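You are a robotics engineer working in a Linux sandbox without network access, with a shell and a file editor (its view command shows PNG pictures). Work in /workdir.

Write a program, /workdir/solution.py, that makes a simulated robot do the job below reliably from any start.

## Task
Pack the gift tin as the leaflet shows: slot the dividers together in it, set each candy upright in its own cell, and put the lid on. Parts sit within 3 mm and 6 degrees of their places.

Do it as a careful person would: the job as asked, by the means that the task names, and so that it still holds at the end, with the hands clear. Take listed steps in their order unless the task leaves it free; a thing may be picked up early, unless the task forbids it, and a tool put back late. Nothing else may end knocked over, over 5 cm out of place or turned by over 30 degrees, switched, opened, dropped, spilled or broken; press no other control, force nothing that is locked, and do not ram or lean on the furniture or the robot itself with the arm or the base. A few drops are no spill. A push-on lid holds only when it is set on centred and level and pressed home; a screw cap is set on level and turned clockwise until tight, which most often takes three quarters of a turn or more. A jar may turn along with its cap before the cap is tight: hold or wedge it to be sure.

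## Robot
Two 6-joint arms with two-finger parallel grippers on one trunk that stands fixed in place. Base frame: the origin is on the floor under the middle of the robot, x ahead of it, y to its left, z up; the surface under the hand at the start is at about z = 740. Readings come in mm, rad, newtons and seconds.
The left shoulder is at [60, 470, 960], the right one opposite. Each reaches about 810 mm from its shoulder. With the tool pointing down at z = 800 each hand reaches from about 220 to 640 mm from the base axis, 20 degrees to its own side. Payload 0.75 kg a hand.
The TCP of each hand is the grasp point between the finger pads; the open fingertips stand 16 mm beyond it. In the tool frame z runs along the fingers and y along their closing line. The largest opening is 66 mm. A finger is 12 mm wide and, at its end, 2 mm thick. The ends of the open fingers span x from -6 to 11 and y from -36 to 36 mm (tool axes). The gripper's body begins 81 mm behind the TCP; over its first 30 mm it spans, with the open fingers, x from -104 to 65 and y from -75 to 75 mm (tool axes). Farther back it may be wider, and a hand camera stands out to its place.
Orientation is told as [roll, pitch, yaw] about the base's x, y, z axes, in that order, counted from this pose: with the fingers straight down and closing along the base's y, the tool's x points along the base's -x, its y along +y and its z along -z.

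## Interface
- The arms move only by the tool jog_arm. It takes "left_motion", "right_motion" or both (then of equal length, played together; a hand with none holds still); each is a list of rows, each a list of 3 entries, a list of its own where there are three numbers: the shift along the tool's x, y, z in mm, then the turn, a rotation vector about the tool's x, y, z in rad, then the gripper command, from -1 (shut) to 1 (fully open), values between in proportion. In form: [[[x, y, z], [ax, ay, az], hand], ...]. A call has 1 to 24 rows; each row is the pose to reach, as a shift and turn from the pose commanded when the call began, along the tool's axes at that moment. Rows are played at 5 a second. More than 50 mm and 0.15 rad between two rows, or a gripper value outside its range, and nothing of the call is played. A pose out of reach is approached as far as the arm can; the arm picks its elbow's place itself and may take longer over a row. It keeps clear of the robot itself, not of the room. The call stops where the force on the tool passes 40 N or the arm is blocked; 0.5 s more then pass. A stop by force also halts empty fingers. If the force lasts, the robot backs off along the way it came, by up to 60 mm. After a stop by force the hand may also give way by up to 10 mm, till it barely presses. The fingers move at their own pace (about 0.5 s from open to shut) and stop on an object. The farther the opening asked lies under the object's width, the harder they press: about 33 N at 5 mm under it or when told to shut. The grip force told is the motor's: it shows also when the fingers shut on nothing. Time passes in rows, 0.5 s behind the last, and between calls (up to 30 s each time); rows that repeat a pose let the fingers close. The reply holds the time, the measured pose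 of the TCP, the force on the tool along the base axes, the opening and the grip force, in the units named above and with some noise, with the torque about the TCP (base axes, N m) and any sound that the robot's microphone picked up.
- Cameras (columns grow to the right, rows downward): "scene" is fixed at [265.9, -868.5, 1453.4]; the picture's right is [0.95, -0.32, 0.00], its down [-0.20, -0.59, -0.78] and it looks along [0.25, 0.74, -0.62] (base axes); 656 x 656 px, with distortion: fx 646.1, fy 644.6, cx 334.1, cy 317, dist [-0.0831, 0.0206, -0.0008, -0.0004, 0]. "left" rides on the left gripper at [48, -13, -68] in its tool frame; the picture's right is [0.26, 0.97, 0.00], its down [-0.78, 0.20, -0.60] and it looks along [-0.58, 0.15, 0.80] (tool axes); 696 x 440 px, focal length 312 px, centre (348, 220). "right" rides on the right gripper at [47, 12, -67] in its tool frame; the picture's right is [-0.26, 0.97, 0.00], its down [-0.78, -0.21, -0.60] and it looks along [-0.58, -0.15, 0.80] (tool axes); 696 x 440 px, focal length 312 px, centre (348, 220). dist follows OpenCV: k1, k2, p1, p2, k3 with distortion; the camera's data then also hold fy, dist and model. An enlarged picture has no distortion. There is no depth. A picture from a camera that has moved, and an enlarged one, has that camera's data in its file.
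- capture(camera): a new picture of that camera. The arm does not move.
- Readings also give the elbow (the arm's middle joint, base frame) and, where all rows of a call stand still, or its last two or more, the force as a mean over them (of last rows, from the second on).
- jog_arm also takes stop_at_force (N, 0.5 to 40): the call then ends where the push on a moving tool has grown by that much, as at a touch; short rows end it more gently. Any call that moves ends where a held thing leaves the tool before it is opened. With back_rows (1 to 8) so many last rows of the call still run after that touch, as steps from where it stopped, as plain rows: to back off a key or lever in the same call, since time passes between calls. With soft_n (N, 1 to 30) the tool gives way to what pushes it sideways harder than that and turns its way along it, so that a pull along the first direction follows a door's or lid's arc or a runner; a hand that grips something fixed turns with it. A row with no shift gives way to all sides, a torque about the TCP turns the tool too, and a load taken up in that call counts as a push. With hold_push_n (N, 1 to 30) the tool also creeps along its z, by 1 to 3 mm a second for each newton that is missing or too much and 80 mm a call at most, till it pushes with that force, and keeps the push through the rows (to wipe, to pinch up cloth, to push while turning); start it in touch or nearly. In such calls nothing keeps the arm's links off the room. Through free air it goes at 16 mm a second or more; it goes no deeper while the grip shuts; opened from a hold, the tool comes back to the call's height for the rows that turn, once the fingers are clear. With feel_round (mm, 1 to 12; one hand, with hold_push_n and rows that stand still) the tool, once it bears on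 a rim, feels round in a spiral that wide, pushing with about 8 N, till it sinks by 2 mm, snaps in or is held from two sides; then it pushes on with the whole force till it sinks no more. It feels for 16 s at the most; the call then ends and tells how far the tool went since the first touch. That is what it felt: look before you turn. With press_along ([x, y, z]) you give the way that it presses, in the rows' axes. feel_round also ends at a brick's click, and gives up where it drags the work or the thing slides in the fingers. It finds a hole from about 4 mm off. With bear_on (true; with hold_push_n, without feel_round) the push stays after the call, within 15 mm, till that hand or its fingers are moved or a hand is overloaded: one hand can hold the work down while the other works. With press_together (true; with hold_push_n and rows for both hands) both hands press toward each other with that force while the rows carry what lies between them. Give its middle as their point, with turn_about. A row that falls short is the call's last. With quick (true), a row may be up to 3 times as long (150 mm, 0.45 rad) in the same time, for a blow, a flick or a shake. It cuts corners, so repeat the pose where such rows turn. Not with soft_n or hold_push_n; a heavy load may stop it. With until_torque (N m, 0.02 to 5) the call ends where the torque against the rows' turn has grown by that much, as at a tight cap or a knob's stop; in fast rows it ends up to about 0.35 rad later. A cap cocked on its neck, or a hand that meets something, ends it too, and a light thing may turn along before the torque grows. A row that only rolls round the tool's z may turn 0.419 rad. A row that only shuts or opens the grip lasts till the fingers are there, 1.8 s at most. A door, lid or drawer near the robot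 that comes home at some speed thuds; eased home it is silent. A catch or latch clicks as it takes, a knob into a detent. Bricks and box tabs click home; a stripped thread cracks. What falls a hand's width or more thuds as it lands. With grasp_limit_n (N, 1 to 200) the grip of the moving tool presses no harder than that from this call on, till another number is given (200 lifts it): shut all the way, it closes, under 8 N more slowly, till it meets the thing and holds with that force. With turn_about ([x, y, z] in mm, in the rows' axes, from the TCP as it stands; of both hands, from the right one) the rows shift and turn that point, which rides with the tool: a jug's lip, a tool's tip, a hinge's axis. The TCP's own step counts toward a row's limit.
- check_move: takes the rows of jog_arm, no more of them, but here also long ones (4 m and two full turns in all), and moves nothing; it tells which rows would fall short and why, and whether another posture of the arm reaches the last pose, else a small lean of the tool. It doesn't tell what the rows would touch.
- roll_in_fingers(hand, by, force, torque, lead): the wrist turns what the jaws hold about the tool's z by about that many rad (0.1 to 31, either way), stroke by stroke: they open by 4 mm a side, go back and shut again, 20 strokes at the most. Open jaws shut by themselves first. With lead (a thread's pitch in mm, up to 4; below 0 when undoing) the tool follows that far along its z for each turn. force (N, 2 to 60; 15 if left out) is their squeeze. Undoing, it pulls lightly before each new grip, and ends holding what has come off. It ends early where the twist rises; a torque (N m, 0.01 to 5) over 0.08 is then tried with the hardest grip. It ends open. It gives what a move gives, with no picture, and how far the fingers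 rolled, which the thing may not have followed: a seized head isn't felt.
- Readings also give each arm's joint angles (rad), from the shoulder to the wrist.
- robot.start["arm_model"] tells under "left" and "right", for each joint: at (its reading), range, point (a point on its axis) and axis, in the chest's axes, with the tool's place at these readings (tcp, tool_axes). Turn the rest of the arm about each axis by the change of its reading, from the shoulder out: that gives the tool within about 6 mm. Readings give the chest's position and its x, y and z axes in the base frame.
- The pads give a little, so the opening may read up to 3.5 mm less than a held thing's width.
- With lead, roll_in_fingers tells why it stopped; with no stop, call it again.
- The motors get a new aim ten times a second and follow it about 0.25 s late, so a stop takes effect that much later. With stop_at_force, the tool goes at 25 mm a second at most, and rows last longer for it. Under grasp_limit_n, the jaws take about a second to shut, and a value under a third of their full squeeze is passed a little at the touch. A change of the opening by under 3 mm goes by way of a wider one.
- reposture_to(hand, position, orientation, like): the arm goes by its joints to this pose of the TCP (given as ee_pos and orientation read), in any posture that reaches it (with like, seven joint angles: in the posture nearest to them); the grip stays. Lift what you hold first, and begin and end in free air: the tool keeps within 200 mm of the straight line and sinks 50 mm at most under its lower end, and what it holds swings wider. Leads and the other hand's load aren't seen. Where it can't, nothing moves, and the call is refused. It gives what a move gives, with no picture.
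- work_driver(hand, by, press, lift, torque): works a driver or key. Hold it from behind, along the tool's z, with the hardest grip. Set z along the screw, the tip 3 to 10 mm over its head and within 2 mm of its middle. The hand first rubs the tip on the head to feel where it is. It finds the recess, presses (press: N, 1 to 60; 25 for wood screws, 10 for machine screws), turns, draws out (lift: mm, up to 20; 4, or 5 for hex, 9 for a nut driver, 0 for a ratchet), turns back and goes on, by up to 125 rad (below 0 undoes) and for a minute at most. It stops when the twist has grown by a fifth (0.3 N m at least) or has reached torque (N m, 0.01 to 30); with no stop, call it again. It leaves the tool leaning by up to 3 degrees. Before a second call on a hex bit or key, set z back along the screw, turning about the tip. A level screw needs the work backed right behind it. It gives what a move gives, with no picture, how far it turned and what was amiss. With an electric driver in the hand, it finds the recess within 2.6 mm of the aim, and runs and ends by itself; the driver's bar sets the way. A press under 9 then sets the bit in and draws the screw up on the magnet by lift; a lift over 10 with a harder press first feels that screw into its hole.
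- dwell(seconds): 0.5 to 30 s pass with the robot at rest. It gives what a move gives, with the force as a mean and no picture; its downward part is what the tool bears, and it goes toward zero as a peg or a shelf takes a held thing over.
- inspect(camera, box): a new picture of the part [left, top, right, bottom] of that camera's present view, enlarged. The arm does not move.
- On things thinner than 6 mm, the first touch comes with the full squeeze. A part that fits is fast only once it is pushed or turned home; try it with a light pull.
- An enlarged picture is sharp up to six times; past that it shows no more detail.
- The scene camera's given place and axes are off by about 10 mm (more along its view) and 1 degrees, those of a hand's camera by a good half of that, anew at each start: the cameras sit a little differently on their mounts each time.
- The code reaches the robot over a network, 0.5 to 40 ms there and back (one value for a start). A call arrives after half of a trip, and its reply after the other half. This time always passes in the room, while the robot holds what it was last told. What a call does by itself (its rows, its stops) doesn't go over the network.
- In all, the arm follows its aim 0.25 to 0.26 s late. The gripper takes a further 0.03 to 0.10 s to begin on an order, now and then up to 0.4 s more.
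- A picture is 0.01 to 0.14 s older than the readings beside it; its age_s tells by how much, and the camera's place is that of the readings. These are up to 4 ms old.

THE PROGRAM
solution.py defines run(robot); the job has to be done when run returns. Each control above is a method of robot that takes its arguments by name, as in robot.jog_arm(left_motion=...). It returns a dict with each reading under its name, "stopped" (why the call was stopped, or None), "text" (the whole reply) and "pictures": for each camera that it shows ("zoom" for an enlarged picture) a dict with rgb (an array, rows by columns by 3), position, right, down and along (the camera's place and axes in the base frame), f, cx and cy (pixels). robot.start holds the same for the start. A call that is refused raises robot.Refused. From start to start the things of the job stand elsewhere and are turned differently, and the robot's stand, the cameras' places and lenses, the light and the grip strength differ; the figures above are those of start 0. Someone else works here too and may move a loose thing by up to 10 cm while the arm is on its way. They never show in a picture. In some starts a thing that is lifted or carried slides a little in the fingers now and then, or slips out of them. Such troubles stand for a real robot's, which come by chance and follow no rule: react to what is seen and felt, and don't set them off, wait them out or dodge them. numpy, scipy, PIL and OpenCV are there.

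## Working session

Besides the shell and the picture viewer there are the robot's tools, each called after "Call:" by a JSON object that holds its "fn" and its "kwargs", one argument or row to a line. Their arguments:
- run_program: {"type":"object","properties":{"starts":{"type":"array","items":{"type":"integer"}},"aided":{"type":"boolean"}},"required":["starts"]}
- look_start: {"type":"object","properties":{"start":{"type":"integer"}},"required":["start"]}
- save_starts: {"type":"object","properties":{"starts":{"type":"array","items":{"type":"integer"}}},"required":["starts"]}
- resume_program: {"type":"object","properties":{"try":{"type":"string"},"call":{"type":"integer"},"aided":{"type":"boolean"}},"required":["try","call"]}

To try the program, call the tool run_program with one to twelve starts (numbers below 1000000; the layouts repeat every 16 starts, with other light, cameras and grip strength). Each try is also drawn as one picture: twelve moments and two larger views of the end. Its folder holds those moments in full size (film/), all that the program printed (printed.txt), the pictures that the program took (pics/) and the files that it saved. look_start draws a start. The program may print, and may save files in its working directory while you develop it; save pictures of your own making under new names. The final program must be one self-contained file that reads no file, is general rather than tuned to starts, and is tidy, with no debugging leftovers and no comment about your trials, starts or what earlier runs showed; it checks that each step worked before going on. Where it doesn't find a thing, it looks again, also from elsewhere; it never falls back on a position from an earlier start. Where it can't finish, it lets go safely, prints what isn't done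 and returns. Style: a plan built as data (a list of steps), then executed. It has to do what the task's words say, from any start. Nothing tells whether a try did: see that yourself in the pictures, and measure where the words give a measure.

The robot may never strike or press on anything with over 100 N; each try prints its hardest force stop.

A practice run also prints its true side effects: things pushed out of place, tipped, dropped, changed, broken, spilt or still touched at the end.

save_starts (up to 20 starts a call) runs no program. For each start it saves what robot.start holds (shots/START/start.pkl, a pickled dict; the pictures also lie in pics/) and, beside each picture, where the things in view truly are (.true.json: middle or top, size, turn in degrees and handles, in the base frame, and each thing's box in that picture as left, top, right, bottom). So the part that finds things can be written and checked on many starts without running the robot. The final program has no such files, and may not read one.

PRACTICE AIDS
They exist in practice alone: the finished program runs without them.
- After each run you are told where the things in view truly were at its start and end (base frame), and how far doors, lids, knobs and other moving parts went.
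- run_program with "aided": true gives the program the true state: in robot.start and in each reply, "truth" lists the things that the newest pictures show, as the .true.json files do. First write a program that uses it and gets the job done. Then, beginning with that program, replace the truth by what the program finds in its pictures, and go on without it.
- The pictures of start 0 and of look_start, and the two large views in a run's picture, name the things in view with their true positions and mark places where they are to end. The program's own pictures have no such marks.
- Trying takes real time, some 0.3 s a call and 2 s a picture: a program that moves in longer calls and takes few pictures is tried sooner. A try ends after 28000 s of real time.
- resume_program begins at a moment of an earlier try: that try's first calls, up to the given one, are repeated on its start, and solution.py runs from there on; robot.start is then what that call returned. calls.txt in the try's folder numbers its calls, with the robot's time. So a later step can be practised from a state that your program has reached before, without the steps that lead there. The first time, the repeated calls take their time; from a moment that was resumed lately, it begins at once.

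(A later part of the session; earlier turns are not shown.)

```bash
cd /workdir && cat src/p3_vision.py
```

```text
# ------------------------------------------------------------------------------------ vision

def camera_pose(picture):
    u, _, vt = np.linalg.svd(np.column_stack([picture[k] for k in ('right', 'down', 'along')]))
    return frame(picture['position'], u @ vt)


def zoom_box(picture, points):
    """Part of a camera's view, of the same shape, that holds these points of its own frame."""
    size = np.array(picture['rgb'].shape[1::-1], float)
    pixels = picture['f'] * points[:, :2] / np.maximum(points[:, 2:], 1)
    pixels = np.clip(pixels + (picture['cx'], picture['cy']), 0, size)
    extent = size * np.clip((np.ptp(pixels, axis=0) / size).max(), 0.2, 1)
    low = np.clip((pixels.min(0) + pixels.max(0) - extent) / 2, 0, size - extent)
    return [int(v) for v in np.r_[low, low + extent]]


def redness(rgb):
    return (rgb[..., 0] - 2 * rgb[..., 1] + rgb[..., 2]) / (rgb.sum(-1) + 30)


def warmth(rgb):
    return (rgb[..., 0] - 1.2 * rgb[..., 1]) / 255


def crimson(rgb):
    return np.minimum(redness(rgb), 0.25) + np.clip(warmth(rgb), 0, 0.25)


def yellowness(rgb):
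    return (rgb[..., 1] - rgb[..., 2]) / (rgb.sum(-1) + 30)


def vividness(rgb):
    return np.maximum(rgb[..., 0] - rgb[..., 1], rgb[..., 1] - rgb[..., 2]) / 255


def darkness(rgb):
    return -np.log(rgb.sum(-1) + 40)


def ramp(values, low, high):
    """-1 at low, 1 at high."""
    return np.clip(2 * (values - low) / (high - low) - 1, -1, 1)


class View:
    """A picture, the true pose of its camera and a mask of what is not hidden in it."""

    def __init__(self, picture, pose, joints):
        self.rgb = picture['rgb']
        self.pose, self.joints, self.f = pose, joints, float(picture['f'])
        self.centre = np.array([picture['cx'], picture['cy']]) - 0.5
        self.clear = np.pad(np.ones(np.subtract(self.rgb.shape[:2], 4), np.uint8), 2)

    def depth(self, points):
        return (points - self.pose[:3, 3]) @ self.pose[:3, 2]

    def pixels(self, points):
        local = (points - self.pose[:3, 3]) @ self.pose[:3, :3]
        return self.centre + self.f * local[..., :2] / np.maximum(local[..., 2:], 1)

    def colour(self, pixels):
        return cv2.remap(self.rgb.astype(np.float32), pixels.astype(np.float32), None, cv2.INTER_LINEAR,
                         borderMode=cv2.BORDER_REPLICATE)

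    def shows(self, pixels):
        return cv2.remap(self.clear, pixels.astype(np.float32), None, cv2.INTER_NEAREST) > 0

    def hide(self, points, margin):
        """Mask out the convex body that these points span."""
        points = points[self.depth(points) > 3]
        if len(points) > 2:
            pad = margin * self.f / self.depth(points).max()
            pixels = self.pixels(points)[:, None] + pad * corners((-1, 1), (-1, 1), [0])[:, :2]
            hull = cv2.convexHull(np.clip(pixels, -2e4, 2e4).reshape(-1, 2).astype(np.int32))
            cv2.fillConvexPoly(self.clear, hull, 0)

    def unmasked(self):
        view = copy.copy(self)
        view.clear = np.pad(np.ones(np.subtract(self.rgb.shape[:2], 4), np.uint8), 2)
        return view

    def without(self, parts, whole=False):
        """The same view with these parts masked out; if whole, with their hollows too."""
        view = copy.copy(self)
        view.clear = self.clear.copy()
        for part in parts:
            for piece in [part.hull()] if whole else part.opaque():
                view.hide(apply(part.pose, piece), margin=1.5 if part.packed else 6)
        return view

    def from_above(self, area, z, pitch):
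        """The level plane at height z as a map (rows along y), and where it is in sight."""
        x, y = np.meshgrid(*(np.arange(low, high, pitch) for low, high in area))
        pixels = self.pixels(np.dstack([x, y, np.full_like(x, z, float)]))
        return self.colour(pixels), self.shows(pixels)


def search(views, pattern, area, yaws, pitch):
    """Best pose of a pattern on an area of the table, and its score from -1 to 1.

    A pattern is a list of (height, feature, points, weight): at that height the feature,
    a function of the colour, is expected at these points.
    """
    half = math.ceil(max(norm(points, axis=1).max() for _, _, points, _ in pattern) / pitch)
    wide = [(low - half * pitch, high + half * pitch) for low, high in area]
    maps = {}
    for z, feature in {layer[:2] for layer in pattern}:
        planes = [view.from_above(wide, z, pitch) for view in views]
        total = sum(feature(rgb) * seen for rgb, seen in planes)
        count = sum(seen for _, seen in planes)
        mean = np.where(count > 0, total / np.maximum(count, 1), total.sum() / max(1, count.sum()))
        maps[z, feature] = cv2.GaussianBlur(mean.astype(np.float32), (0, 0), 0.7)
    found = []
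    for yaw in yaws:
        kernels = {key: np.zeros((2 * half + 1,) * 2, np.float32) for key in maps}
        for z, feature, points, weight in pattern:
            cells = np.round(points @ spin(2, yaw)[:2, :2].T / pitch).astype(int) + half
            np.add.at(kernels[z, feature], (cells[:, 1], cells[:, 0]), weight / len(cells))
        score = sum(cv2.matchTemplate(maps[key], kernels[key], cv2.TM_CCORR) for key in maps)
        _, top, _, (i, j) = cv2.minMaxLoc(score)
        found.append((top, area[0][0] + i * pitch, area[1][0] + j * pitch, yaw))
    top, x, y, yaw = max(found)
    return flat(x, y, TABLE, yaw), top / sum(abs(weight) for *_, weight in pattern)


def seek(view, pixels, normals, spans, feature, contrast):
    """Offset along each normal, within its span, at which the feature falls, and whether it does."""
    reach = math.ceil(spans.max())
    t = np.arange(-reach - 3, reach + 3.01, 0.5)
    path = pixels[:, None] + t[None, :, None] * normals[:, None]
    beside = normals[:, None, ::-1] * (1, -1)
    profile = sum(view.colour(path + k * beside) for k in (-1, 0, 1)) / 3
    values, rows = feature(profile), np.arange(len(pixels))
    away = abs(t[6:-6]) / spans[:, None]
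    fall = (values[:, 3:-9] - values[:, 9:-3]) * (away <= 1)
    pick = (np.minimum(fall, 3 * contrast) * (1 - 0.5 * away ** 2) + 0.05 * fall).argmax(1)
    window = rows[:, None], pick[:, None] + np.arange(1, 12)
    found = (fall[rows, pick] > contrast) & view.shows(path)[window].all(1)
    near = profile[window]
    level = np.einsum('nkc,nc->nk', near, near[:, 2] - near[:, 8])
    slope = level[:, :-2] - level[:, 2:]
    peak = slope[:, 1:-1].argmax(1) + 1
    a, b, c = (slope[rows, peak + k] for k in (-1, 0, 1))
    fine = np.clip(0.5 * (a - c) / np.minimum(a - 2 * b + c, -1e-6), -1, 1)
    return t[6:-6][pick] + 0.5 * (peak - 4 + fine), found


def strokes(segments, spacing=4.0):
    """Points, tangents and outward directions along (start, end, outward) segments."""
    rows = []
    for start, end, outward in segments:
        along = np.subtract(end, start)
        for share in np.linspace(0, 1, max(3, int(norm(along) / spacing))):
            rows.append((start + share * along, unit(along), outward))
    return np.array(rows, float).transpose(1, 0, 2)


@dataclass
class Fit:
    pose: np.ndarray
    information: np.ndarray     # about shifts and turns along the pose's own axes
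    matched: int                # points of the outline that lie on an edge in the picture
    in_sight: int

    @property
    def share(self):
        return self.matched / max(1, self.in_sight)


def fit(views, guess, outline, spread, reaches):
    """Move a body until its outline lies on the edges in the pictures.

    outline(view, pose) gives points, tangents and outward directions in the body's frame, the
    feature that falls across them and its least step.  spread is the uncertainty of the guess;
    reaches tell how far, in mm, edges are sought in each round.
    """
    pose, prior = guess, np.diag(1 / np.square(spread))
    for reach in reaches:
        marks = []
        for view in views:
            (points, tangents, outward), feature, contrast = outline(view, pose)
            if len(points) == 0:
                return Fit(pose, np.zeros((6, 6)), 0, 0)
            pixels = view.pixels(apply(pose, points))
            normals = unit(view.pixels(apply(pose, points + tangents)) - pixels)[:, ::-1] * (1, -1)
            side = ((view.pixels(apply(pose, points + outward)) - pixels) * normals).sum(1)
            normals *= np.sign(side)[:, None]
            shown = view.shows(pixels[None])[0]
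            spans = np.clip(reach * view.f / np.maximum(view.depth(apply(pose, points)), 1), 2, 60)
            offsets, found = seek(view, pixels, normals, spans, feature, contrast)
            marks.append((view, points, pixels + offsets[:, None] * normals, normals, found, shown, spans / 4))
        found, in_sight, slack = (np.concatenate([m[k] for m in marks]) for k in (4, 5, 6))

        def misses(motion):
            moved = pose @ nudge(motion)
            return np.concatenate([((view.pixels(apply(moved, points)) - edges) * normals).sum(1)
                                   for view, points, edges, normals, *_ in marks])

        for _ in range(4):
            miss, J = slopes(misses, np.zeros(6), POSE_STEPS)
            weights = found / (1 + (miss / slack) ** 2) ** 2 / (4 * slack) ** 2
            information = J.T @ (J * weights[:, None])
            pull = J.T @ (weights * miss) + prior @ twist(inv(guess) @ pose)
            pose = pose @ nudge(-np.linalg.solve(information + prior, pull))
    matched = int((found & (abs(miss) < 2 * slack)).sum())
    return Fit(pose, information, matched, int(in_sight.sum()))


def likeliest(views, poses, shifts, outline, count=1):
    """Those of the shifted poses at which the outline best parts its inside from its outside."""
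    scores = np.zeros((len(poses), len(shifts)))
    for (k, pose), view in itertools.product(enumerate(poses), views):
        (points, _, outward), feature, contrast = outline(view, pose)
        if len(points):
            inner, outer = (view.pixels(apply(pose, shifts[:, None] + points + side * outward))
                            for side in (-1.2, 1.2))
            step = feature(view.colour(inner)) - feature(view.colour(outer))
            scores[k] += (np.clip(step / contrast, -3, 3) * view.shows(inner) * view.shows(outer)).sum(1)
    ranking = np.argsort(-scores.ravel())[:count]
    return [poses[k // len(shifts)] @ frame(shifts[k % len(shifts)]) for k in ranking]


def best(fits):
    return max(fits, key=lambda result: result.matched)


def spread_of(shift, height, tilt, turn):
    return np.array([shift, shift, height, tilt * DEG, tilt * DEG, turn * DEG])


def around(T, reach):
    return [(T[k, 3] - reach, T[k, 3] + reach) for k in (0, 1)]


def ring(half_x, half_y):
    """Points round a rectangle."""
    t = np.linspace(-1, 1, 60)
    return np.vstack([np.column_stack(np.broadcast_arrays(*pair)) for s in (-1, 1)
                      for pair in ((t * half_x, s * half_y), (s * half_x, t * half_y))])


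def walls():
    """For each side of a rectangular body: its axis, and a function for an edge along it."""
    for axis, sign in itertools.product((0, 1), (1, -1)):
        def edge(offset, z, half_length, outward, axis=axis, sign=sign):
            order = [axis, 1 - axis, 2]
            return (np.array([sign * offset, -half_length, z])[order],
                    np.array([sign * offset, half_length, z])[order],
                    np.array([sign * outward, 0, 0])[order])
        yield axis, sign, edge
```

```bash
cd /workdir && cat src/p4_parts.py src/p5_calibration.py
```

```text
# ------------------------------------------------------------------------- shapes of the parts

# Each part's frame lies in the middle of its underside, with x along its length.
TIN, TIN_HEIGHT, TIN_WALL, TIN_FLOOR, GUIDE_HEIGHT = (91.0, 83.0), 42.0, 3.0, 3.0, 19.5
LID, LID_HEIGHT, LID_WINDOW, LID_SEAT = (94.6, 86.6), 13.2, (81.8, 73.8), 31.0
KNOB_RADIUS, KNOB_NECK, KNOB_TOP = 13.0, 7.9, 38.0
CELL = (176 / 3, 160 / 3)
DIVIDER_LENGTH, DIVIDER_HEIGHT, DIVIDER_CHAMFER = {'long divider': 174.0, 'short divider': 158.0}, 20.0, 2.5
RACK, RACK_HEIGHT, RACK_FLOOR = (95.0, 75.0), 14.0, 6.0
RACK_SLOTS = [('long divider', -60), ('short divider', -20), ('long divider', 20), ('short divider', 60)]
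TRAY, TRAY_HEIGHT, TRAY_FLOOR = 117.5, 9.0, 4.0
CANDIES = {'praline': 4, 'chocolate': 2, 'divinity': 2, 'truffle': 1}
CANDY_RADIUS, CANDY_HEIGHT, CUP_HEIGHT, CUP_MOUTH, CUP_FOOT = 17.5, 29.5, 18.0, 16.0, 13.7
ON_SIDE, PROPPED, ON_HEAD = 81, 100, 142        # tilts, in degrees, at which a toppled candy rests
DOME = ((15.5, 19.5, 0.3), (14.8, 21, 0.6), (13.5, 22.5, 1), (12, 23.8, 1.5), (4, 29, 4), (1, 29.5, 20))
PECAN, TRUFFLE = ((12.7, 7.8, 4.1), 1.84), ((15.3, 15.3, 14.2), 2)     # half axes, roundness
TIN_TOP = np.vstack([corners(*[(-side, 0, side) for side in TIN], [TIN_HEIGHT]),
                     corners(*[(-side, 0, side) for side in CELL], [CANDY_HEIGHT])])
WORK_AREA, CANDY_AREA = ((230, 800), (-600, 500)), ((210, 800), (-650, 430))


def is_red(rgb):
    return ramp(redness(rgb), 0.04, 0.16)


def is_pale(rgb):
    return ramp(yellowness(rgb), 0.12, 0.0)


def is_golden(rgb):
    return ramp(yellowness(rgb), 0.0, 0.25)


def divider_pattern(kind, y=0):
    sign, half = 1 if kind == 'short divider' else -1, DIVIDER_LENGTH[kind] / 2 - 2
    along, beyond = np.linspace(-half, half, 170), np.r_[-half - 12:-half - 3, half + 4:half + 13]
    z = TABLE + RACK_FLOOR + DIVIDER_HEIGHT
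    return [(z, is_golden, corners(along, (y - 0.6, y + 0.6), [0])[:, :2], sign),
            (z, is_golden, corners(along, (y - 4, y + 4), [0])[:, :2], -0.9 * sign),
            (z, is_golden, corners(beyond, [y], [0])[:, :2], -0.1 * sign)]


TIN_PATTERN = [(TABLE + 8, is_red, ring(89.5, 81.5), 1), (TABLE + 37, is_red, ring(89.5, 81.5), 1),
               (TABLE + 23, is_pale, np.vstack([ring(15, 15), ring(35, 30)]), 0.7)]
LID_PATTERN = [(TABLE + LID_HEIGHT, is_red, ring(88, 80), 1),
               (TABLE + LID_HEIGHT, is_red, np.vstack([ring(72, 64), ring(112, 104)]), -1)]
TRAY_PATTERN = [(TABLE + 7, is_pale, ring(113, 113), 1), (TABLE + 7, is_pale, ring(126, 126), -1)]
LEAFLET_PATTERN = [(TABLE, is_pale, corners((6, 14), np.arange(-200, 201, 4), [0])[:, :2], 1),
                   (TABLE, is_pale, corners((-6, -14), np.arange(-200, 201, 4), [0])[:, :2], -1)]
SEARCHES = {'lid': (LID_PATTERN, WORK_AREA, np.arange(0, 180, 4) * DEG, 4),
            'tray': (TRAY_PATTERN, WORK_AREA, np.arange(0, 90, 3) * DEG, 4),
            'leaflet': (LEAFLET_PATTERN, ((600, 850), (-400, 300)), np.arange(-20, 21, 2) * DEG, 4)}
FOOTING = {'leaflet': frame(rotation=spin(1, 27 * DEG)) @ frame((50, 0, 0))}     # it leans back


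def tin_outline(view, pose, inside=None):
    """Edges of the red walls, at the rim and on the white floor; inside masks the tin's contents."""
    eye, segments = (inv(pose) @ view.pose)[:3, 3], []
    for axis, sign, edge in walls():
        outer, length = TIN[axis], TIN[1 - axis] - 10
        from_outside = math.atan2(sign * eye[axis] - outer + 1, eye[2] - TIN_HEIGHT) / DEG
        segments += [edge(outer, TIN_HEIGHT, length, 1)] * (from_outside < 15)
        segments += [edge(outer - 1.9, TIN_HEIGHT, length, -1)] * (from_outside > -22)
        segments += [edge(outer - 2.9, TIN_FLOOR + 0.7, length, -1)] * (from_outside < -8)
    marks = strokes(segments)
    on_rim = marks[0, :, 2] > TIN_HEIGHT / 2
    at_rim = marks[0] + (eye - marks[0]) * (TIN_HEIGHT - marks[0, :, 2:]) / (eye[2] - marks[0, :, 2:])
    in_sight = (abs(at_rim[:, :2]) < np.subtract(TIN, 4)).all(1)
    if inside:
        in_sight &= inside.shows(inside.pixels(apply(pose, marks[0]))[None])[0]
    return marks[:, on_rim | in_sight], redness, 0.04


def fit_fingers(view, tool, width):
    """Where the tool is in its own camera's picture, from the edges of the dark fingers."""
    edges = [((6.1, 3.0, TIP - 2.3), (11.5, 14.2, TIP - 28.6), (1, 0.3, 0)),
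             ((3.7, 0.05, TIP), (-2.6, 0, TIP - 0.2), (0, -1, 0.3)),
             ((-5.3, 0.3, TIP - 3.4), (-23.5, 5.4, TIP - 53.6), (-1, -1, 0))]
    shift = np.array([[0, width / 2, 0], [0, width / 2, 0], [0, 0, 0]])
    marks = strokes([(edge + shift) * (1, sign, 1) for edge in edges for sign in (1, -1)], 1.5)
    view = view.unmasked()

    def outline(*_):
        return marks, darkness, 0.4

    guesses = likeliest([view], [tool], corners(*[np.arange(-20, 21, 2.0)] * 3), outline, 3)
    return best(fit([view], guess, outline, spread_of(6, 6, 1, 1), (3, 2, 1, 0.6)) for guess in guesses)


def lid_outline(view, pose):
    """Edges of the red frame, round the outside and along the window, and the foot of the knob."""
    eye, segments = (inv(pose) @ view.pose)[:3, 3], []
    for axis, sign, edge in walls():
        near = sign * eye[axis] > LID[axis]
        segments += [edge(LID[axis], 0 if near else LID_HEIGHT - 0.2, LID[1 - axis] - 12, 1),
                     edge(LID_WINDOW[axis], LID_HEIGHT, LID_WINDOW[1 - axis] - 7, -1)]
    facing = spokes(range(-60, 61, 10), math.atan2(eye[1], eye[0]))
    foot = [KNOB_NECK * facing + (0, 0, LID_HEIGHT - 0.3), np.cross((0, 0, 1), facing), facing]
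    return np.concatenate([strokes(segments), foot], 1), vividness, 0.1


def fit_lid(view, guess, reach):
    """A lid that lies level within reach mm of the guess."""
    steps = np.arange(-reach, reach + 0.1, 2)
    turns = [guess @ flat(0, 0, 0, yaw * DEG) for yaw in np.arange(-6, 6.1, 1.5)]
    rough = likeliest([view], turns, corners(steps, steps, [0]), lid_outline)
    return fit([view], rough[0], lid_outline, spread_of(4, 3, 1, 2), (8, 5, 3, 2, 1))


def divider_outline(kind, tips=False):
    """The top edge of a divider, which is brighter and whiter or more golden than all round it.

    With tips, only its last stretch at either end, and the lack of it just beyond.
    """
    half, sign = DIVIDER_LENGTH[kind] / 2, 1 if kind == 'short divider' else -1
    top, tip = DIVIDER_HEIGHT, DIVIDER_HEIGHT - DIVIDER_CHAMFER
    sides = [((8 - half, y, top), (half - 8, y, top), (0, y, 0)) for y in (1, -1)]
    ends = [((x * half, -0.3, tip), (x * half, 0.3, tip), (x, 0, 0)) for x in (1, -1)]
    marks = np.concatenate([strokes(sides), strokes(ends, 0.1)], 1)
    if tips:
        marks = strokes([((x * (half + 0.5 * way), y, tip), (x * (half + 12 * way), y, tip), (0, -way * y, 0))
                         for x, y, way in corners(*[(1, -1)] * 3)], 1)

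    def feature(rgb):
        return np.log(rgb[..., 1] + 20) + 3 * sign * (yellowness(rgb) - np.minimum(redness(rgb), 0.05))

    return lambda *_: (marks, feature, 0.08)


def fit_divider(views, guess, kind, across, height):
    """The line of a divider whose place is known to within so many mm across it and in height."""
    steps, outline = np.arange(-across, across + 0.1), divider_outline(kind)
    turns = [guess @ flat(0, 0, 0, yaw * DEG) for yaw in steps / 2]
    rough = likeliest(views, turns, corners([0], steps, [0]), outline)
    return fit(views, rough[0], outline, spread_of(3, height, 0.1, 2) * (0.01, 1, 1, 1, 1, 1), (3, 2, 1.2, 0.8))


def fit_loose_divider(view, guess, kind):
    """A divider in the rack: first its line, then both ends, whatever its apparent length."""
    pose = fit_divider([view], guess, kind, 12, 0.5).pose
    sight = (inv(pose) @ view.pose)[:3, 3] - (0, 0, DIVIDER_HEIGHT)
    shifts = np.array([(along, 0, 0) + up * sight / sight[2] for along in range(-20, 21) for up in range(-7, 8)])
    rough = likeliest([view], [pose], shifts, divider_outline(kind, tips=True))
    seen = fit([view], rough[0], divider_outline(kind), spread_of(2, 3, 0.1, 2), (2, 1.2, 0.8))
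    seen.pose = seen.pose @ frame((guess[2, 3] - seen.pose[2, 3]) * sight / sight[2])
    return seen


def candy_outline(kind):
    """Silhouette of the pecan on a candy, or of as much of the truffle as its cup shows."""
    axes, power = TRUFFLE if kind == 'truffle' else PECAN
    middle = np.array([0, 0, CANDY_HEIGHT - axes[2]])
    feature, contrast = {'truffle': (crimson, 0.1), 'chocolate': (warmth, 0.02)}.get(kind, (redness, 0.035))

    def outline(view, pose):
        eye = (inv(pose) @ view.pose)[:3, 3]
        sight = unit(eye - middle)
        across, angles = unit(np.cross(sight, (1, 0.01, 0))), np.arange(0, 360, 6)[:, None] * DEG
        normals = np.cos(angles) * across + np.sin(angles) * np.cross(sight, across)
        rays = normals * axes / norm(normals * axes, power, axis=1, keepdims=True)
        points = middle + axes * np.sign(rays) * abs(rays) ** (power - 1)
        at_rim = points + (eye - points) * (CUP_HEIGHT - points[:, 2:]) / (eye[2] - points[:, 2:])
        beyond = norm(at_rim[:, :2], axis=1) / CUP_MOUTH
        hidden = (points[:, 2] < CUP_HEIGHT) & (beyond > 1)
        at_rim[:, :2] /= beyond[:, None]
        points[hidden] = at_rim[hidden]
        return np.array([points, np.cross(sight, normals), normals]), feature, contrast
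    return outline


def candy_kind(view, pose):
    """The sort of a candy, by the colour of its top and of the side of its dome that faces the camera."""
    eye = (inv(pose) @ view.pose)[:3, 3]
    facing = spokes(range(-70, 71, 10), math.atan2(eye[1], eye[0]))
    top, dome = (np.median(view.colour(view.pixels(apply(pose, spots))[None])[0], 0) for spots in
                 (corners((-6, -3, 0, 3, 6), (-3, 3), [28]), 13 * facing + (0, 0, 21)))
    if redness(top) > 0.25:
        return 'truffle'
    if dome.sum() < 0.9 * top.sum():
        return 'chocolate'
    return 'praline' if yellowness(dome) > 0.1 else 'divinity'


def fit_candy(views, guess, kind, reach, turn):
    """A candy that stands within reach mm and turn degrees of the guess."""
    steps, outline = np.arange(-reach, reach + 0.1, 1.5), candy_outline(kind)
    turns = [0] if kind == 'truffle' else np.arange(-turn, turn + 1, 15) * DEG
    rough = likeliest(views, [guess @ flat(0, 0, 0, yaw) for yaw in turns], corners(steps, steps, [0]), outline)
    return fit(views, rough[0], outline, spread_of(3, 0.1, 0.1, 15), (3, 2.2, 2.2) if kind == 'truffle' else (2.5, 1.5, 1))


def identify(view, guess, reach):
    """The sort of the candy that stands within reach mm of the guess, and its fit."""
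    fits = {kind: fit_candy([view], guess, kind, reach, 90) for kind in ('praline', 'chocolate', 'truffle')}
    kind = candy_kind(view, best(fits.values()).pose)
    return kind, fits.get(kind, fits['praline'])


def red_spots(view, area):
    """Places of red or pecan-brown spots, the size of a candy's top."""
    pitch = 1.5
    rgb, seen = view.from_above(area, TABLE + 27, pitch)
    red = np.minimum(redness(rgb), 0.25)
    core = cv2.GaussianBlur(red, (0, 0), 3.5 / pitch)
    halo = cv2.circle(np.zeros((33, 33), np.uint8), (16, 16), 15, 1, 2)
    contrast = (core - cv2.dilate(core * seen, halo)) * cv2.erode(seen.astype(np.uint8), np.ones((15, 15)))
    peaks = (contrast > 0.045) & (contrast == cv2.dilate(contrast, np.ones((21, 21))))
    return [(area[0][0] + i * pitch, area[1][0] + j * pitch) for j, i in np.argwhere(peaks)]


def round_spots(views, area):
    """Places that show a closed outline the size of a candy, the clearest first."""
    pitch, total, weight = 1.5, 0, 0
    grid = np.dstack(np.meshgrid(*(np.arange(low, high, pitch) for low, high in area)))
    for view in views:
        rgb, seen = view.from_above(area, TABLE + 19, pitch)
        dy, dx = np.gradient(cv2.GaussianBlur(np.log(rgb + 25), (0, 0), 0.7), axis=(0, 1))
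        edges = []
        for x, y, _ in spokes(range(0, 360, 30)):
            ends = [(round(16 + x * radius / pitch), round(16 + y * radius / pitch)) for radius in (12, 21)]
            edges.append(cv2.dilate(np.float32(np.minimum(norm(dx * x + dy * y, axis=2), 0.12)),
                                    cv2.line(np.zeros((33, 33), np.uint8), *ends, 1), borderType=cv2.BORDER_REPLICATE))
        near = cv2.erode(np.uint8(seen), np.ones((9, 9))) / (1 + (norm(grid - view.pose[:2, 3], axis=2) / 200) ** 4)
        total, weight = total + near * np.log(0.4 + 40 * np.sort(edges, 0)[:2].mean(0)), weight + near
    closed = np.float32(total / (weight + 0.05))
    score = cv2.GaussianBlur(closed, (0, 0), 2) - 0.6 * cv2.GaussianBlur(closed, (0, 0), 15)
    peaks = (score > 0.1) & (score == cv2.dilate(score, np.ones((25, 25))))
    return [flat(x, y, TABLE) for x, y in grid[peaks][np.argsort(-score[peaks])]]


def resting(spot, heading, tilt):
    """Pose of a candy over a spot, tilted towards a heading; both angles are in degrees."""
    middle = spot[:3, 3] + (0, 0, 16.5 if tilt else CANDY_HEIGHT / 2)
    return frame(middle, spin(2, heading * DEG) @ spin(1, tilt * DEG)) @ frame((0, 0, -CANDY_HEIGHT / 2))


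def grain(view, scale, blur):
    """The direction of the edges at each pixel, as a double angle; scale is in pixels to the mm."""
    smooth = cv2.GaussianBlur(np.log(np.float32(view.rgb) + 25), (0, 0), blur * scale)
    down, right = np.gradient(smooth * scale, axis=(0, 1))
    tensor = np.stack([down ** 2 - right ** 2, -2 * down * right, down ** 2 + right ** 2], 2).sum(3)
    tensor = cv2.GaussianBlur(tensor, (0, 0), 0.6 * scale)
    return np.float32(tensor[..., :2] / (tensor[..., 2:] + 0.00025) * view.clear[..., None])


def cup_lines(eye):
    """Point, tangent and weight for the pleats of a toppled candy's cup, and for its rims and dome."""
    sight, flare = unit(eye - (0, 0, CANDY_HEIGHT / 2)), (CANDY_RADIUS - 0.4 - CUP_FOOT) / CUP_HEIGHT
    pleats, rims = [], []
    for spoke in spokes(range(0, 360, 10)):
        foot, slope, tangent = CUP_FOOT * spoke, flare * spoke + (0, 0, 1), (-spoke[1], spoke[0], 0)
        facing = (spoke - (0, 0, flare)) @ sight > 0
        pleats += [(*foot + z * slope, *slope, 1 if 0 < z < CUP_HEIGHT else -1) for z in (-4, 3, 7, 11, 15, 22) if facing]
        rims += [(*foot + z * slope, *tangent, 1.5) for z in (0, CUP_HEIGHT) if facing or z == 0 and sight[2] < -0.2]
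    if sight[2] > -0.4:
        across = unit(np.cross(sight, (0, 0, 1)))
        rims += [(*radius * side + (0, 0, z), *unit((0, 0, 1) - taper * side), 2)
                 for radius, z, taper in DOME for side in (across, -across)]
    return np.array(pleats), np.array(rims)


def fit_toppled(view, guesses, reach):
    """The likeliest pose of a toppled candy within reach mm of one of the guesses; None if none shows."""
    scale, steps = view.f / view.depth(guesses[0][:3, 3]), np.arange(-reach, reach + 0.1, 1.5)
    fields, shifts = (grain(view, scale, 0.2), grain(view, scale, 0.9)), corners(steps, steps, [0])
    top, found = 0.6, None
    for guess in guesses:
        scores, full = 0, 0
        for directions, lines in zip(fields, cup_lines((inv(guess) @ view.pose)[:3, 3])):
            points, ahead = apply(guess, lines[:, :3]), apply(guess, lines[:, :3] + lines[:, 3:6])
            x, y = unit(view.pixels(ahead) - view.pixels(points)).T
            seen = cv2.remap(directions, np.float32(view.pixels(points + shifts[:, None])), None, cv2.INTER_LINEAR)
            scores += (seen * np.column_stack([x * x - y * y, 2 * x * y]) * lines[:, 6:]).sum((1, 2))
            full += np.maximum(lines[:, 6], 0).sum()
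        if scores.max() / full > top:
            top, found = scores.max() / full, frame(shifts[scores.argmax()]) @ guess
    LOG('   toppled', top, found is not None and found[:3, 2])
    return found


# ------------------------------------------------------------------------------- calibration

def whitener(information, floor):
    """Matrix that turns the error of a measured pose into standard deviations."""
    covariance = inv(information + np.diag([1e-6] * 3 + [1e-2] * 3)) + np.diag(np.square(floor))
    return np.linalg.cholesky(inv(covariance)).T


def finger_misfit(arm, camera, weigh, x):
    return weigh @ twist(camera @ inv(arm.camera_mount(x)))


def tin_misfit(arm, q, tin, weigh, x):
    error = inv(arm.camera_at(q, x[:-3]) @ tin) @ flat(x[-3], x[-2], TABLE, x[-1])
    return weigh @ twist(error if error[0, 0] > 0 else HALF_TURN @ error)


class Calibration:
    """Least-squares fit of both arms' errors to their pictures of the tin and their fingers."""

    def __init__(self, arms):
        self.arms = arms
        self.places = []        # x, y and yaw of every place at which the tin was seen
        self.sightings = []     # (arm, place or None, function that gives the misfit)
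        self.covariance = np.diag(np.tile(CALIBRATION_SPREAD, len(arms)) ** 2)

    def columns(self, arm):
        size = len(CALIBRATION_SPREAD)
        return np.arange(size) + size * self.arms.index(arm)

    def add_fingers(self, arm, view, seen):
        weigh = whitener(seen.information, spread_of(0.2, 0.2, 0.1, 0.1))
        self.sightings.append((arm, None, functools.partial(finger_misfit, arm, inv(seen.pose) @ view.pose, weigh)))
        self.solve()

    def add_tin(self, arm, view, seen):
        """Learn from a picture of the tin, at its last place or at a new one; returns that place."""
        weigh = whitener(seen.information, spread_of(0.3, 0.3, 0.1, 0.1))
        misfit = functools.partial(tin_misfit, arm, view.joints, inv(view.pose) @ seen.pose, weigh)
        if not self.places or self.surprise(arm, misfit) > 7:
            self.places.append(np.array([*seen.pose[:2, 3], yaw_of(seen.pose)]))
        self.sightings.append((arm, len(self.places) - 1, misfit))
        self.solve()
        x, y, yaw = self.places[-1]
        return flat(x, y, TABLE, yaw)

    def surprise(self, arm, misfit):
        """By how many standard deviations a sighting misses the last place of the tin."""
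        used = np.r_[self.columns(arm), -3, -2, -1]
        error, J = slopes(misfit, np.r_[arm.calibration, self.places[-1]], [1e-5] * len(used))
        return math.sqrt(error @ inv(np.eye(6) + J @ self.covariance[np.ix_(used, used)] @ J.T) @ error)

    def solve(self, rounds=3):
        known = len(self.arms) * len(CALIBRATION_SPREAD)
        x = np.concatenate([arm.calibration for arm in self.arms] + self.places)
        spread = np.r_[np.tile(CALIBRATION_SPREAD, len(self.arms)), [300, 300, 1] * len(self.places)]
        for _ in range(rounds):
            normal, pull = np.diag(spread ** -2.0), x / spread ** 2 * (np.arange(len(x)) < known)
            for arm, place, misfit in self.sightings:
                used = self.columns(arm)
                if place is not None:
                    used = np.r_[used, known + 3 * place + np.arange(3)]
                error, J = slopes(misfit, x[used], spread[used] * 1e-4)
                weight = 1 / math.sqrt(1 + error @ error / 12)
                normal[np.ix_(used, used)] += weight * J.T @ J
                pull[used] += weight * J.T @ error
            x = x - np.linalg.solve(normal, pull)
        for arm in self.arms:
            arm.calibration = x[self.columns(arm)]
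        self.places, self.covariance = list(x[known:].reshape(-1, 3)), inv(normal)

    def doubt(self, arm, T, tin):
        """How much a picture of the tin from this tool pose would teach."""
        q, used = arm.joints(T), self.columns(arm)
        seen = inv(tin) @ arm.camera_at(q)
        _, J = slopes(lambda x: twist(seen @ inv(arm.camera_at(q, x)) @ tin),
                      arm.calibration, CALIBRATION_SPREAD * 1e-4)
        J = J / spread_of(0.4, 0.6, 0.2, 0.15)[:, None]
        return np.linalg.slogdet(np.eye(6) + J @ self.covariance[np.ix_(used, used)] @ J.T)[1]
```

```bash
cd /workdir && cat src/p6_world.py src/p6z_planner.py
```

```text
# --------------------------------------------------------------------- clearances and grips

# The upright prisms that make up each thing: half length, half width, corner radius, top, wall.
SOLID = 999.0
SHAPES = {
    'tin': [(*TIN, 0, TIN_HEIGHT, TIN_WALL), (*TIN, 0, TIN_FLOOR, SOLID)],
    'lid': [(*LID, 0, LID_HEIGHT, SOLID), (*[KNOB_RADIUS] * 3, KNOB_TOP, SOLID)],
    'rack': [(*RACK, 0, RACK_HEIGHT, SOLID)],
    'tray': [(TRAY, TRAY, 0, TRAY_HEIGHT, 6), (TRAY, TRAY, 0, TRAY_FLOOR, SOLID)],
    'leaflet': [(50, 260, 0, 310, SOLID)],
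    **{kind: [(length / 2, 1, 0, DIVIDER_HEIGHT, SOLID)] for kind, length in DIVIDER_LENGTH.items()},
    **{kind: [(*[CANDY_RADIUS] * 3, CUP_HEIGHT, SOLID), (14, 14, 14, CANDY_HEIGHT, SOLID)]
       for kind in CANDIES},
}


@dataclass(frozen=True)
class Handling:
    """How a kind of part is held."""
    sites: tuple        # points to pinch, each with the heading of the hand in degrees
    depth: float        # how far the fingertips reach past that point
    leans: tuple
    width: float        # of the part between the pads
    approach: float     # opening on the way down to it
    release: float      # opening to let it go
    squeeze: float      # N
    hover: float        # how far over the grip the fingers are clear of it


def all_round(height):
    return tuple(((0, 0, height), heading) for heading in range(0, 360, 10))


WALL_SITES = tuple(((x * (TIN[0] - 1.5), y * (TIN[1] - 1.5), TIN_HEIGHT - 10), 90 * abs(x) + turn)
                   for x, y in ((1, 0), (-1, 0), (0, 1), (0, -1)) for turn in (0, 180))
EDGE_SITES = tuple(((0, 0, DIVIDER_HEIGHT - 4), heading) for heading in (0, 180))
HANDLING = {
    'tin': Handling(WALL_SITES, 12, range(-20, 31, 10), TIN_WALL, 30, 24, 200, 36),
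    'lid': Handling(all_round(KNOB_TOP - 7), 9, range(0, 36, 5), 25, 46, 42, 200, 30),
    **{kind: Handling(EDGE_SITES, 5, range(-20, 21, 5), 2, 16, 12, 200, 24) for kind in DIVIDER_LENGTH},
    **{kind: Handling(all_round(17.5), 4.5, (*range(-20, 41, 10), 45, 50, 55), 32, 48, 37, 20, 30) for kind in CANDIES},
}


def bars(inner, outer, height):
    """The corners of the four sides of a rectangular frame."""
    return [np.vstack([edge(offset[axis], z, outer[1 - axis], 0)[:2] for z in (0, height) for offset in (inner, outer)])
            for axis, _, edge in walls()]


@dataclass(eq=False)
class Part:
    kind: str
    pose: np.ndarray
    place: np.ndarray = None    # where it belongs in the tin's frame, once it is there

    @property
    def packed(self):
        return self.place is not None

    @property
    def toppled(self):
        return self.kind in CANDIES and tilt_of(self.pose) > 45 * DEG

    @property
    def middle(self):
        return self.pose @ frame((0, 0, CANDY_HEIGHT / 2 * (self.kind in CANDIES)))

    def hull(self):
        """Points on the edges of the part, in its own frame."""
        rings = []
        for half_x, half_y, radius, top, _ in SHAPES[self.kind]:
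            outline = radius * unit(ring(1, 1)[::15]) if radius else ring(half_x, half_y)[::5]
            outline = np.vstack([outline, -outline])
            rings += [np.column_stack([outline, np.full(len(outline), z)]) for z in (0, top)]
        return np.vstack(rings)

    def surroundings(self, radii=1.7):
        """Points round a candy, for an enlarged picture to take in."""
        return self.middle[:3, 3] + self.hull() * (radii, radii, 1) - (0, 0, CANDY_HEIGHT / 2)

    def opaque(self):
        """The convex pieces of the part that hide what lies behind them."""
        if self.kind == 'tin':
            return bars(np.subtract(TIN, TIN_WALL), TIN, TIN_HEIGHT)
        if self.kind == 'lid':
            knob = corners(*[(-KNOB_RADIUS, KNOB_RADIUS)] * 2, (LID_HEIGHT, KNOB_TOP))
            return bars(LID_WINDOW, LID, LID_HEIGHT) + [knob]
        return [self.hull()]

    def margin(self, points, prism=0):
        """Horizontal distance of points from the part's outline, below zero inside it."""
        half_x, half_y, radius, *_ = SHAPES[self.kind][prism]
        pose = levelled(self.middle) if self.toppled else self.pose
        local = abs((points - pose[:3, 3]) @ pose[:3, :2]) + radius
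        return outside(local[..., 0] - half_x, local[..., 1] - half_y) - radius

    def distance(self, points):
        if self.toppled:
            return norm(points - self.middle[:3, 3], axis=-1) - CANDY_RADIUS - 2
        heights, distances = (points - self.pose[:3, 3]) @ self.pose[:3, 2], []
        for prism, (*_, top, wall) in enumerate(SHAPES[self.kind]):
            side = self.margin(points, prism)
            distances.append(outside(np.maximum(side, -side - wall), heights - top))
        return np.min(distances, 0)

    def grips(self, boxed):
        """Tool poses, in the part's frame, at which it can be held.

        A toppled candy is held across its axis, to be turned; boxed in a cell, any way that fits.
        """
        handling = HANDLING[self.kind]
        if not self.toppled:
            return [frame(site, pointing_down(heading * DEG, lean * DEG)) @ frame((0, 0, handling.depth - TIP))
                    for site, heading in handling.sites for lean in handling.leans]
        middle = inv(self.pose) @ flat(*self.middle[:3, 3], math.atan2(self.pose[1, 2], self.pose[0, 2]))
        ways = (itertools.product(range(0, 360, 15), (-15, 0, 15), (0, 3, -3, 6, -6), [4]) if boxed
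                else itertools.product((0, 180), range(-45, 56, 5), [0], [6]))
        return [middle @ frame(rotation=pointing_down(heading * DEG, lean * DEG)) @ frame((0, aside, depth - TIP))
                for heading, lean, aside, depth in ways]


def holds(arm, part):
    """Whether the shut fingers stand as far apart as this part keeps them."""
    return arm.width > 0.2 and abs(arm.width - HANDLING[part.kind].width) < (8 if part.toppled else 5)


def centred(grip, kind):
    """The grip as it is once the pads have drawn the part into their middle."""
    part = inv(grip)
    if kind in DIVIDER_LENGTH:
        normal = part[:3, 1] * np.sign(part[1, 1])
        part[:3, :3] = rotv(np.cross(normal, (0, 1, 0))) @ part[:3, :3]
    if kind != 'tin':
        part[1, 3] -= apply(part, HANDLING[kind].sites[0][0])[1]
    return inv(part)


def upright(T, grip):
    """The tool pose, turned about the wrist till the held part is level."""
    axes = (levelled(T @ inv(grip)) @ grip)[:3, :3]
    return frame(T[:3, 3] + HAND * (axes[:, 2] - T[:3, 2]), axes)


def clearance(points, parts):
    """Least distance of a set of points from the table, the beam and the parts, up to 30 mm."""
    points = points[points[:, 2] < TABLE + 300]
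    low, high = points.min(0, initial=1e4), points.max(0, initial=-1e4)
    least = min(30, low[2] - TABLE, outside(*(points[:, ::2] - BEAM).T).min(initial=30))
    for part in parts:
        size = math.hypot(*SHAPES[part.kind][0][:2]) + 30
        if (low[:2] - size < part.pose[:2, 3]).all() and (part.pose[:2, 3] < high[:2] + size).all():
            least = min(least, part.distance(points).min())
    return least


def standing(pose, parts):
    """The pose at the height of what a candy there stands on."""
    for part in parts:
        floor = {'tray': TRAY_FLOOR, 'tin': TIN_FLOOR, 'rack': RACK_HEIGHT, 'lid': LID_HEIGHT}.get(part.kind)
        if floor and part.margin(pose[:3, 3]) < 0:
            return levelled(pose, TABLE + floor)
    return levelled(pose, TABLE)


def in_tin(part, parts):
    return any(tin.kind == 'tin' and tin is not part and tin.margin(part.middle[:3, 3]) < 0 for tin in parts)


def vacant(spot, parts):
    """Whether the known parts leave room for a candy at a spot."""
    return clearance(raised(spot, 25)[None, :3, 3], parts) > 12


def find_candies(views, others):
    """The upright candies besides the other parts, each measured in the nearest view that shows it well."""
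    views = [view.without(p for p in others if p.packed or p.kind in ('tin', 'lid', 'leaflet')) for view in views]
    spots = [(norm(view.pose[:3, 3] - (x, y, TABLE)), flat(x, y, TABLE), view)
             for view in views for x, y in red_spots(view, CANDY_AREA)]
    found = []
    for distance, spot, view in sorted(spots, key=lambda entry: entry[0]):
        if distance < 480 and all(apart(spot, part.pose) > 31 for part in found):
            kind, seen = identify(view, standing(spot, others), 6)
            if seen.matched > 28 and vacant(seen.pose, others):
                found.append(Part(kind, levelled(seen.pose)))
    return found


def find_rack(views, rack, dividers):
    """Correct the poses of the rack and of the dividers that are left in it."""
    slots = [(part.kind, inv(rack.pose) @ part.pose) for part in dividers]
    pattern = [layer for kind, slot in slots for layer in divider_pattern(kind, slot[1, 3])]
    area, turn = (WORK_AREA, 180) if len(slots) == len(RACK_SLOTS) else (around(rack.pose, 110), 30)
    poses = [rack.pose, search(views, pattern, area, yaw_of(rack.pose) + np.arange(-turn, turn, 3) * DEG, 3)[0]]
    options = [(pose, [fit_divider(views, pose @ slot, kind, 6, 2) for kind, slot in slots]) for pose in poses]
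    rack.pose, fits = max(options, key=lambda option: sum(seen.matched for seen in option[1]))
    for part, (_, slot), seen in zip(dividers, slots, fits):
        LOG('   rack', part.kind, seen.matched, seen.share)
        part.pose = levelled(seen.pose, slot[2, 3] + TABLE) if seen.share > 0.4 else rack.pose @ slot


# ---------------------------------------------------------------------------------- planning

STEEP = 15      # degrees; a hand that leans farther forward sees too little to set a candy well


@dataclass
class Transfer:
    score: float
    arm: Arm
    part: Part
    grip: np.ndarray
    goal: np.ndarray
    opening: float              # of the fingers on the way down to the part
    place: np.ndarray = None    # the goal in the tin's frame, for parts that are packed
    origin: Part = None         # the part as it was before it was picked up


def ease(arm, T, opening, others, least_room):
    """How well a hand can work at a pose, by its room and its reach; -inf where it can't."""
    slack = min(arm.slack(T), arm.slack(raised(T, 60)))
    room = clearance(apply(T, hand_points(opening)), others) if slack > 0.035 else -math.inf
    if room < least_room:
        return -math.inf
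    return min(room, 4) + 12 * min(slack, 0.3) + 4 * min(arm.joints(T)[2], 1.1) - 6 * T[2, 2]


def turned(kind, goal):
    """All poses that come to the same for this kind of part."""
    return [goal @ flat(0, 0, 0, yaw * DEG) for yaw in range(0, 360, 30 if kind == 'truffle' else 180)]


def plan_transfer(arms, part, goals, parts, most_lean=90):
    """The easiest way to take a part to one of the goals in a single grip, or None."""
    others, handling = [other for other in parts if other is not part], HANDLING[part.kind]
    boxed, chosen = in_tin(part, parts), None
    opening, least_room = (handling.release + 2, -2.5 if part.toppled else -1.5) if boxed else (handling.approach, 1)
    grips = [grip for grip in part.grips(boxed) if -grip[2, 0] <= math.sin(most_lean * DEG)]
    for arm, grip in itertools.product(arms, grips):
        picking = ease(arm, part.pose @ grip, opening, others, least_room)
        if part.toppled:
            picking -= 0.7 * abs((inv(part.pose @ grip) @ part.middle)[1, 3])       # off the fingers' middle
        elif part.kind in CANDIES:
            picking += 12 * min(0, grip[2, 0])      # leaning forward spoils the view
        for goal in goals if picking > -math.inf else ():
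            score = picking + 1.5 * ease(arm, goal @ grip, handling.release, others, -0.2)
            if score > (chosen.score if chosen else -math.inf):
                chosen = Transfer(score, arm, part, grip, goal, opening)
    return chosen


def strain(arm, pose, easy):
    """By how much a place lies beyond an arm's easy reach."""
    return max(0, apart(arm.base, pose) - easy)


def free_spots(candy, parts, picker, placer):
    """Free places for a candy among the other things, the handiest for the two arms first."""
    others = [other for other in parts if other is not candy]
    loose = np.float32([part.pose[:2, 3] for part in parts if part.kind != 'leaflet'])
    covered, spots = cv2.convexHull(loose), []
    for x, y in itertools.product(range(290, 620, 20), range(-420, 300, 20)):
        spot = standing(flat(x, y, TABLE), others)
        room = min(abs(part.margin(spot[:3, 3])) if part.kind == 'tray' else part.margin(spot[:3, 3])
                   for part in others)
        if room > 40 and cv2.pointPolygonTest(covered, (x, y), True) > -10:
            cost = strain(picker, spot, 560) + strain(placer, spot, 500) + 0.1 * apart(spot, candy.pose)
            spots.append((cost - min(room, 60), spot))
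    return [spot for _, spot in sorted(spots, key=lambda entry: entry[0])]


def plan_restaging(arms, candy, goals, parts, reserved=()):
    """A transfer of a candy to a free place from which a steep grip takes it on to one of the goals.

    A toppled candy is turned as nearly upright on the way as one grip allows.
    """
    routes = [free_spots(candy, [*parts, *reserved], picker, placer) for picker in arms[::-1] for placer in arms[::-1]]
    others = [other for other in parts if other is not candy]
    tilt, step = tilt_of(candy.pose) / DEG, 30 if candy.toppled else 60
    tilts = [0] if not candy.toppled else [tilt] if in_tin(candy, parts) else [0, 20, ON_SIDE, tilt]
    for tilt, rank, spots in itertools.product(tilts, (0, 3, 6, 9, 14, 20, 30), routes):
        if rank < len(spots):
            poses = [resting(spots[rank], heading, tilt) for heading in range(0, 360, step)]
            first = plan_transfer(arms, candy, poses, parts)
            if first and (not goals or plan_transfer(arms, Part(candy.kind, first.goal), goals, others, STEEP)):
                return first
    return None


def plan_packing(arms, candidates, goals, parts):
    """The next transfer towards one of the goals; a candy goes by way of a free place for a steep grip."""
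    def direct(most_lean=90):
        options = (plan_transfer(arms, part, goals, parts, most_lean) for part in candidates)
        return max(filter(None, options), key=lambda option: option.score, default=None)

    if candidates[0].kind not in CANDIES or candidates[0].packed:
        return direct()
    detours = (plan_restaging(arms, candy, goals, parts) for candy in candidates)
    return direct(STEEP) or next(filter(None, detours), None) or direct()


def in_the_way(station, parts):
    """The loose candies that stand where the tin is to go."""
    return [part for part in parts if part.kind in CANDIES and not part.packed
            and Part('tin', station).margin(part.pose[:3, 3]) < CANDY_RADIUS + 14]


def stations(tin, arms, parts):
    """Places at which both arms can work in the tin, the handiest first."""
    fixed, hull = [p for p in parts if p is not tin and p.kind not in CANDIES], tin.hull()
    rated = [(sum(strain(arm, tin.pose, 560) for arm in arms) - 25, tin.pose)]
    for x, y, turn in itertools.product(range(340, 481, 10), range(-90, 91, 10), range(-30, 31, 10)):
        pose = flat(x, y, TABLE, yaw_of(tin.pose) + turn * DEG)
        points = apply(pose, hull)
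        if points[:, 0].min() > WORK_AREA[0][0] + 20 and min(p.margin(points).min() for p in fixed) > 14:
            cost = sum(strain(arm, pose, 560) for arm in arms) + 8 * len(in_the_way(pose, parts))
            rated.append((cost + 0.03 * apart(pose, tin.pose) + 0.15 * abs(turn), pose))
    return [pose for _, pose in sorted(rated, key=lambda entry: entry[0])]
```

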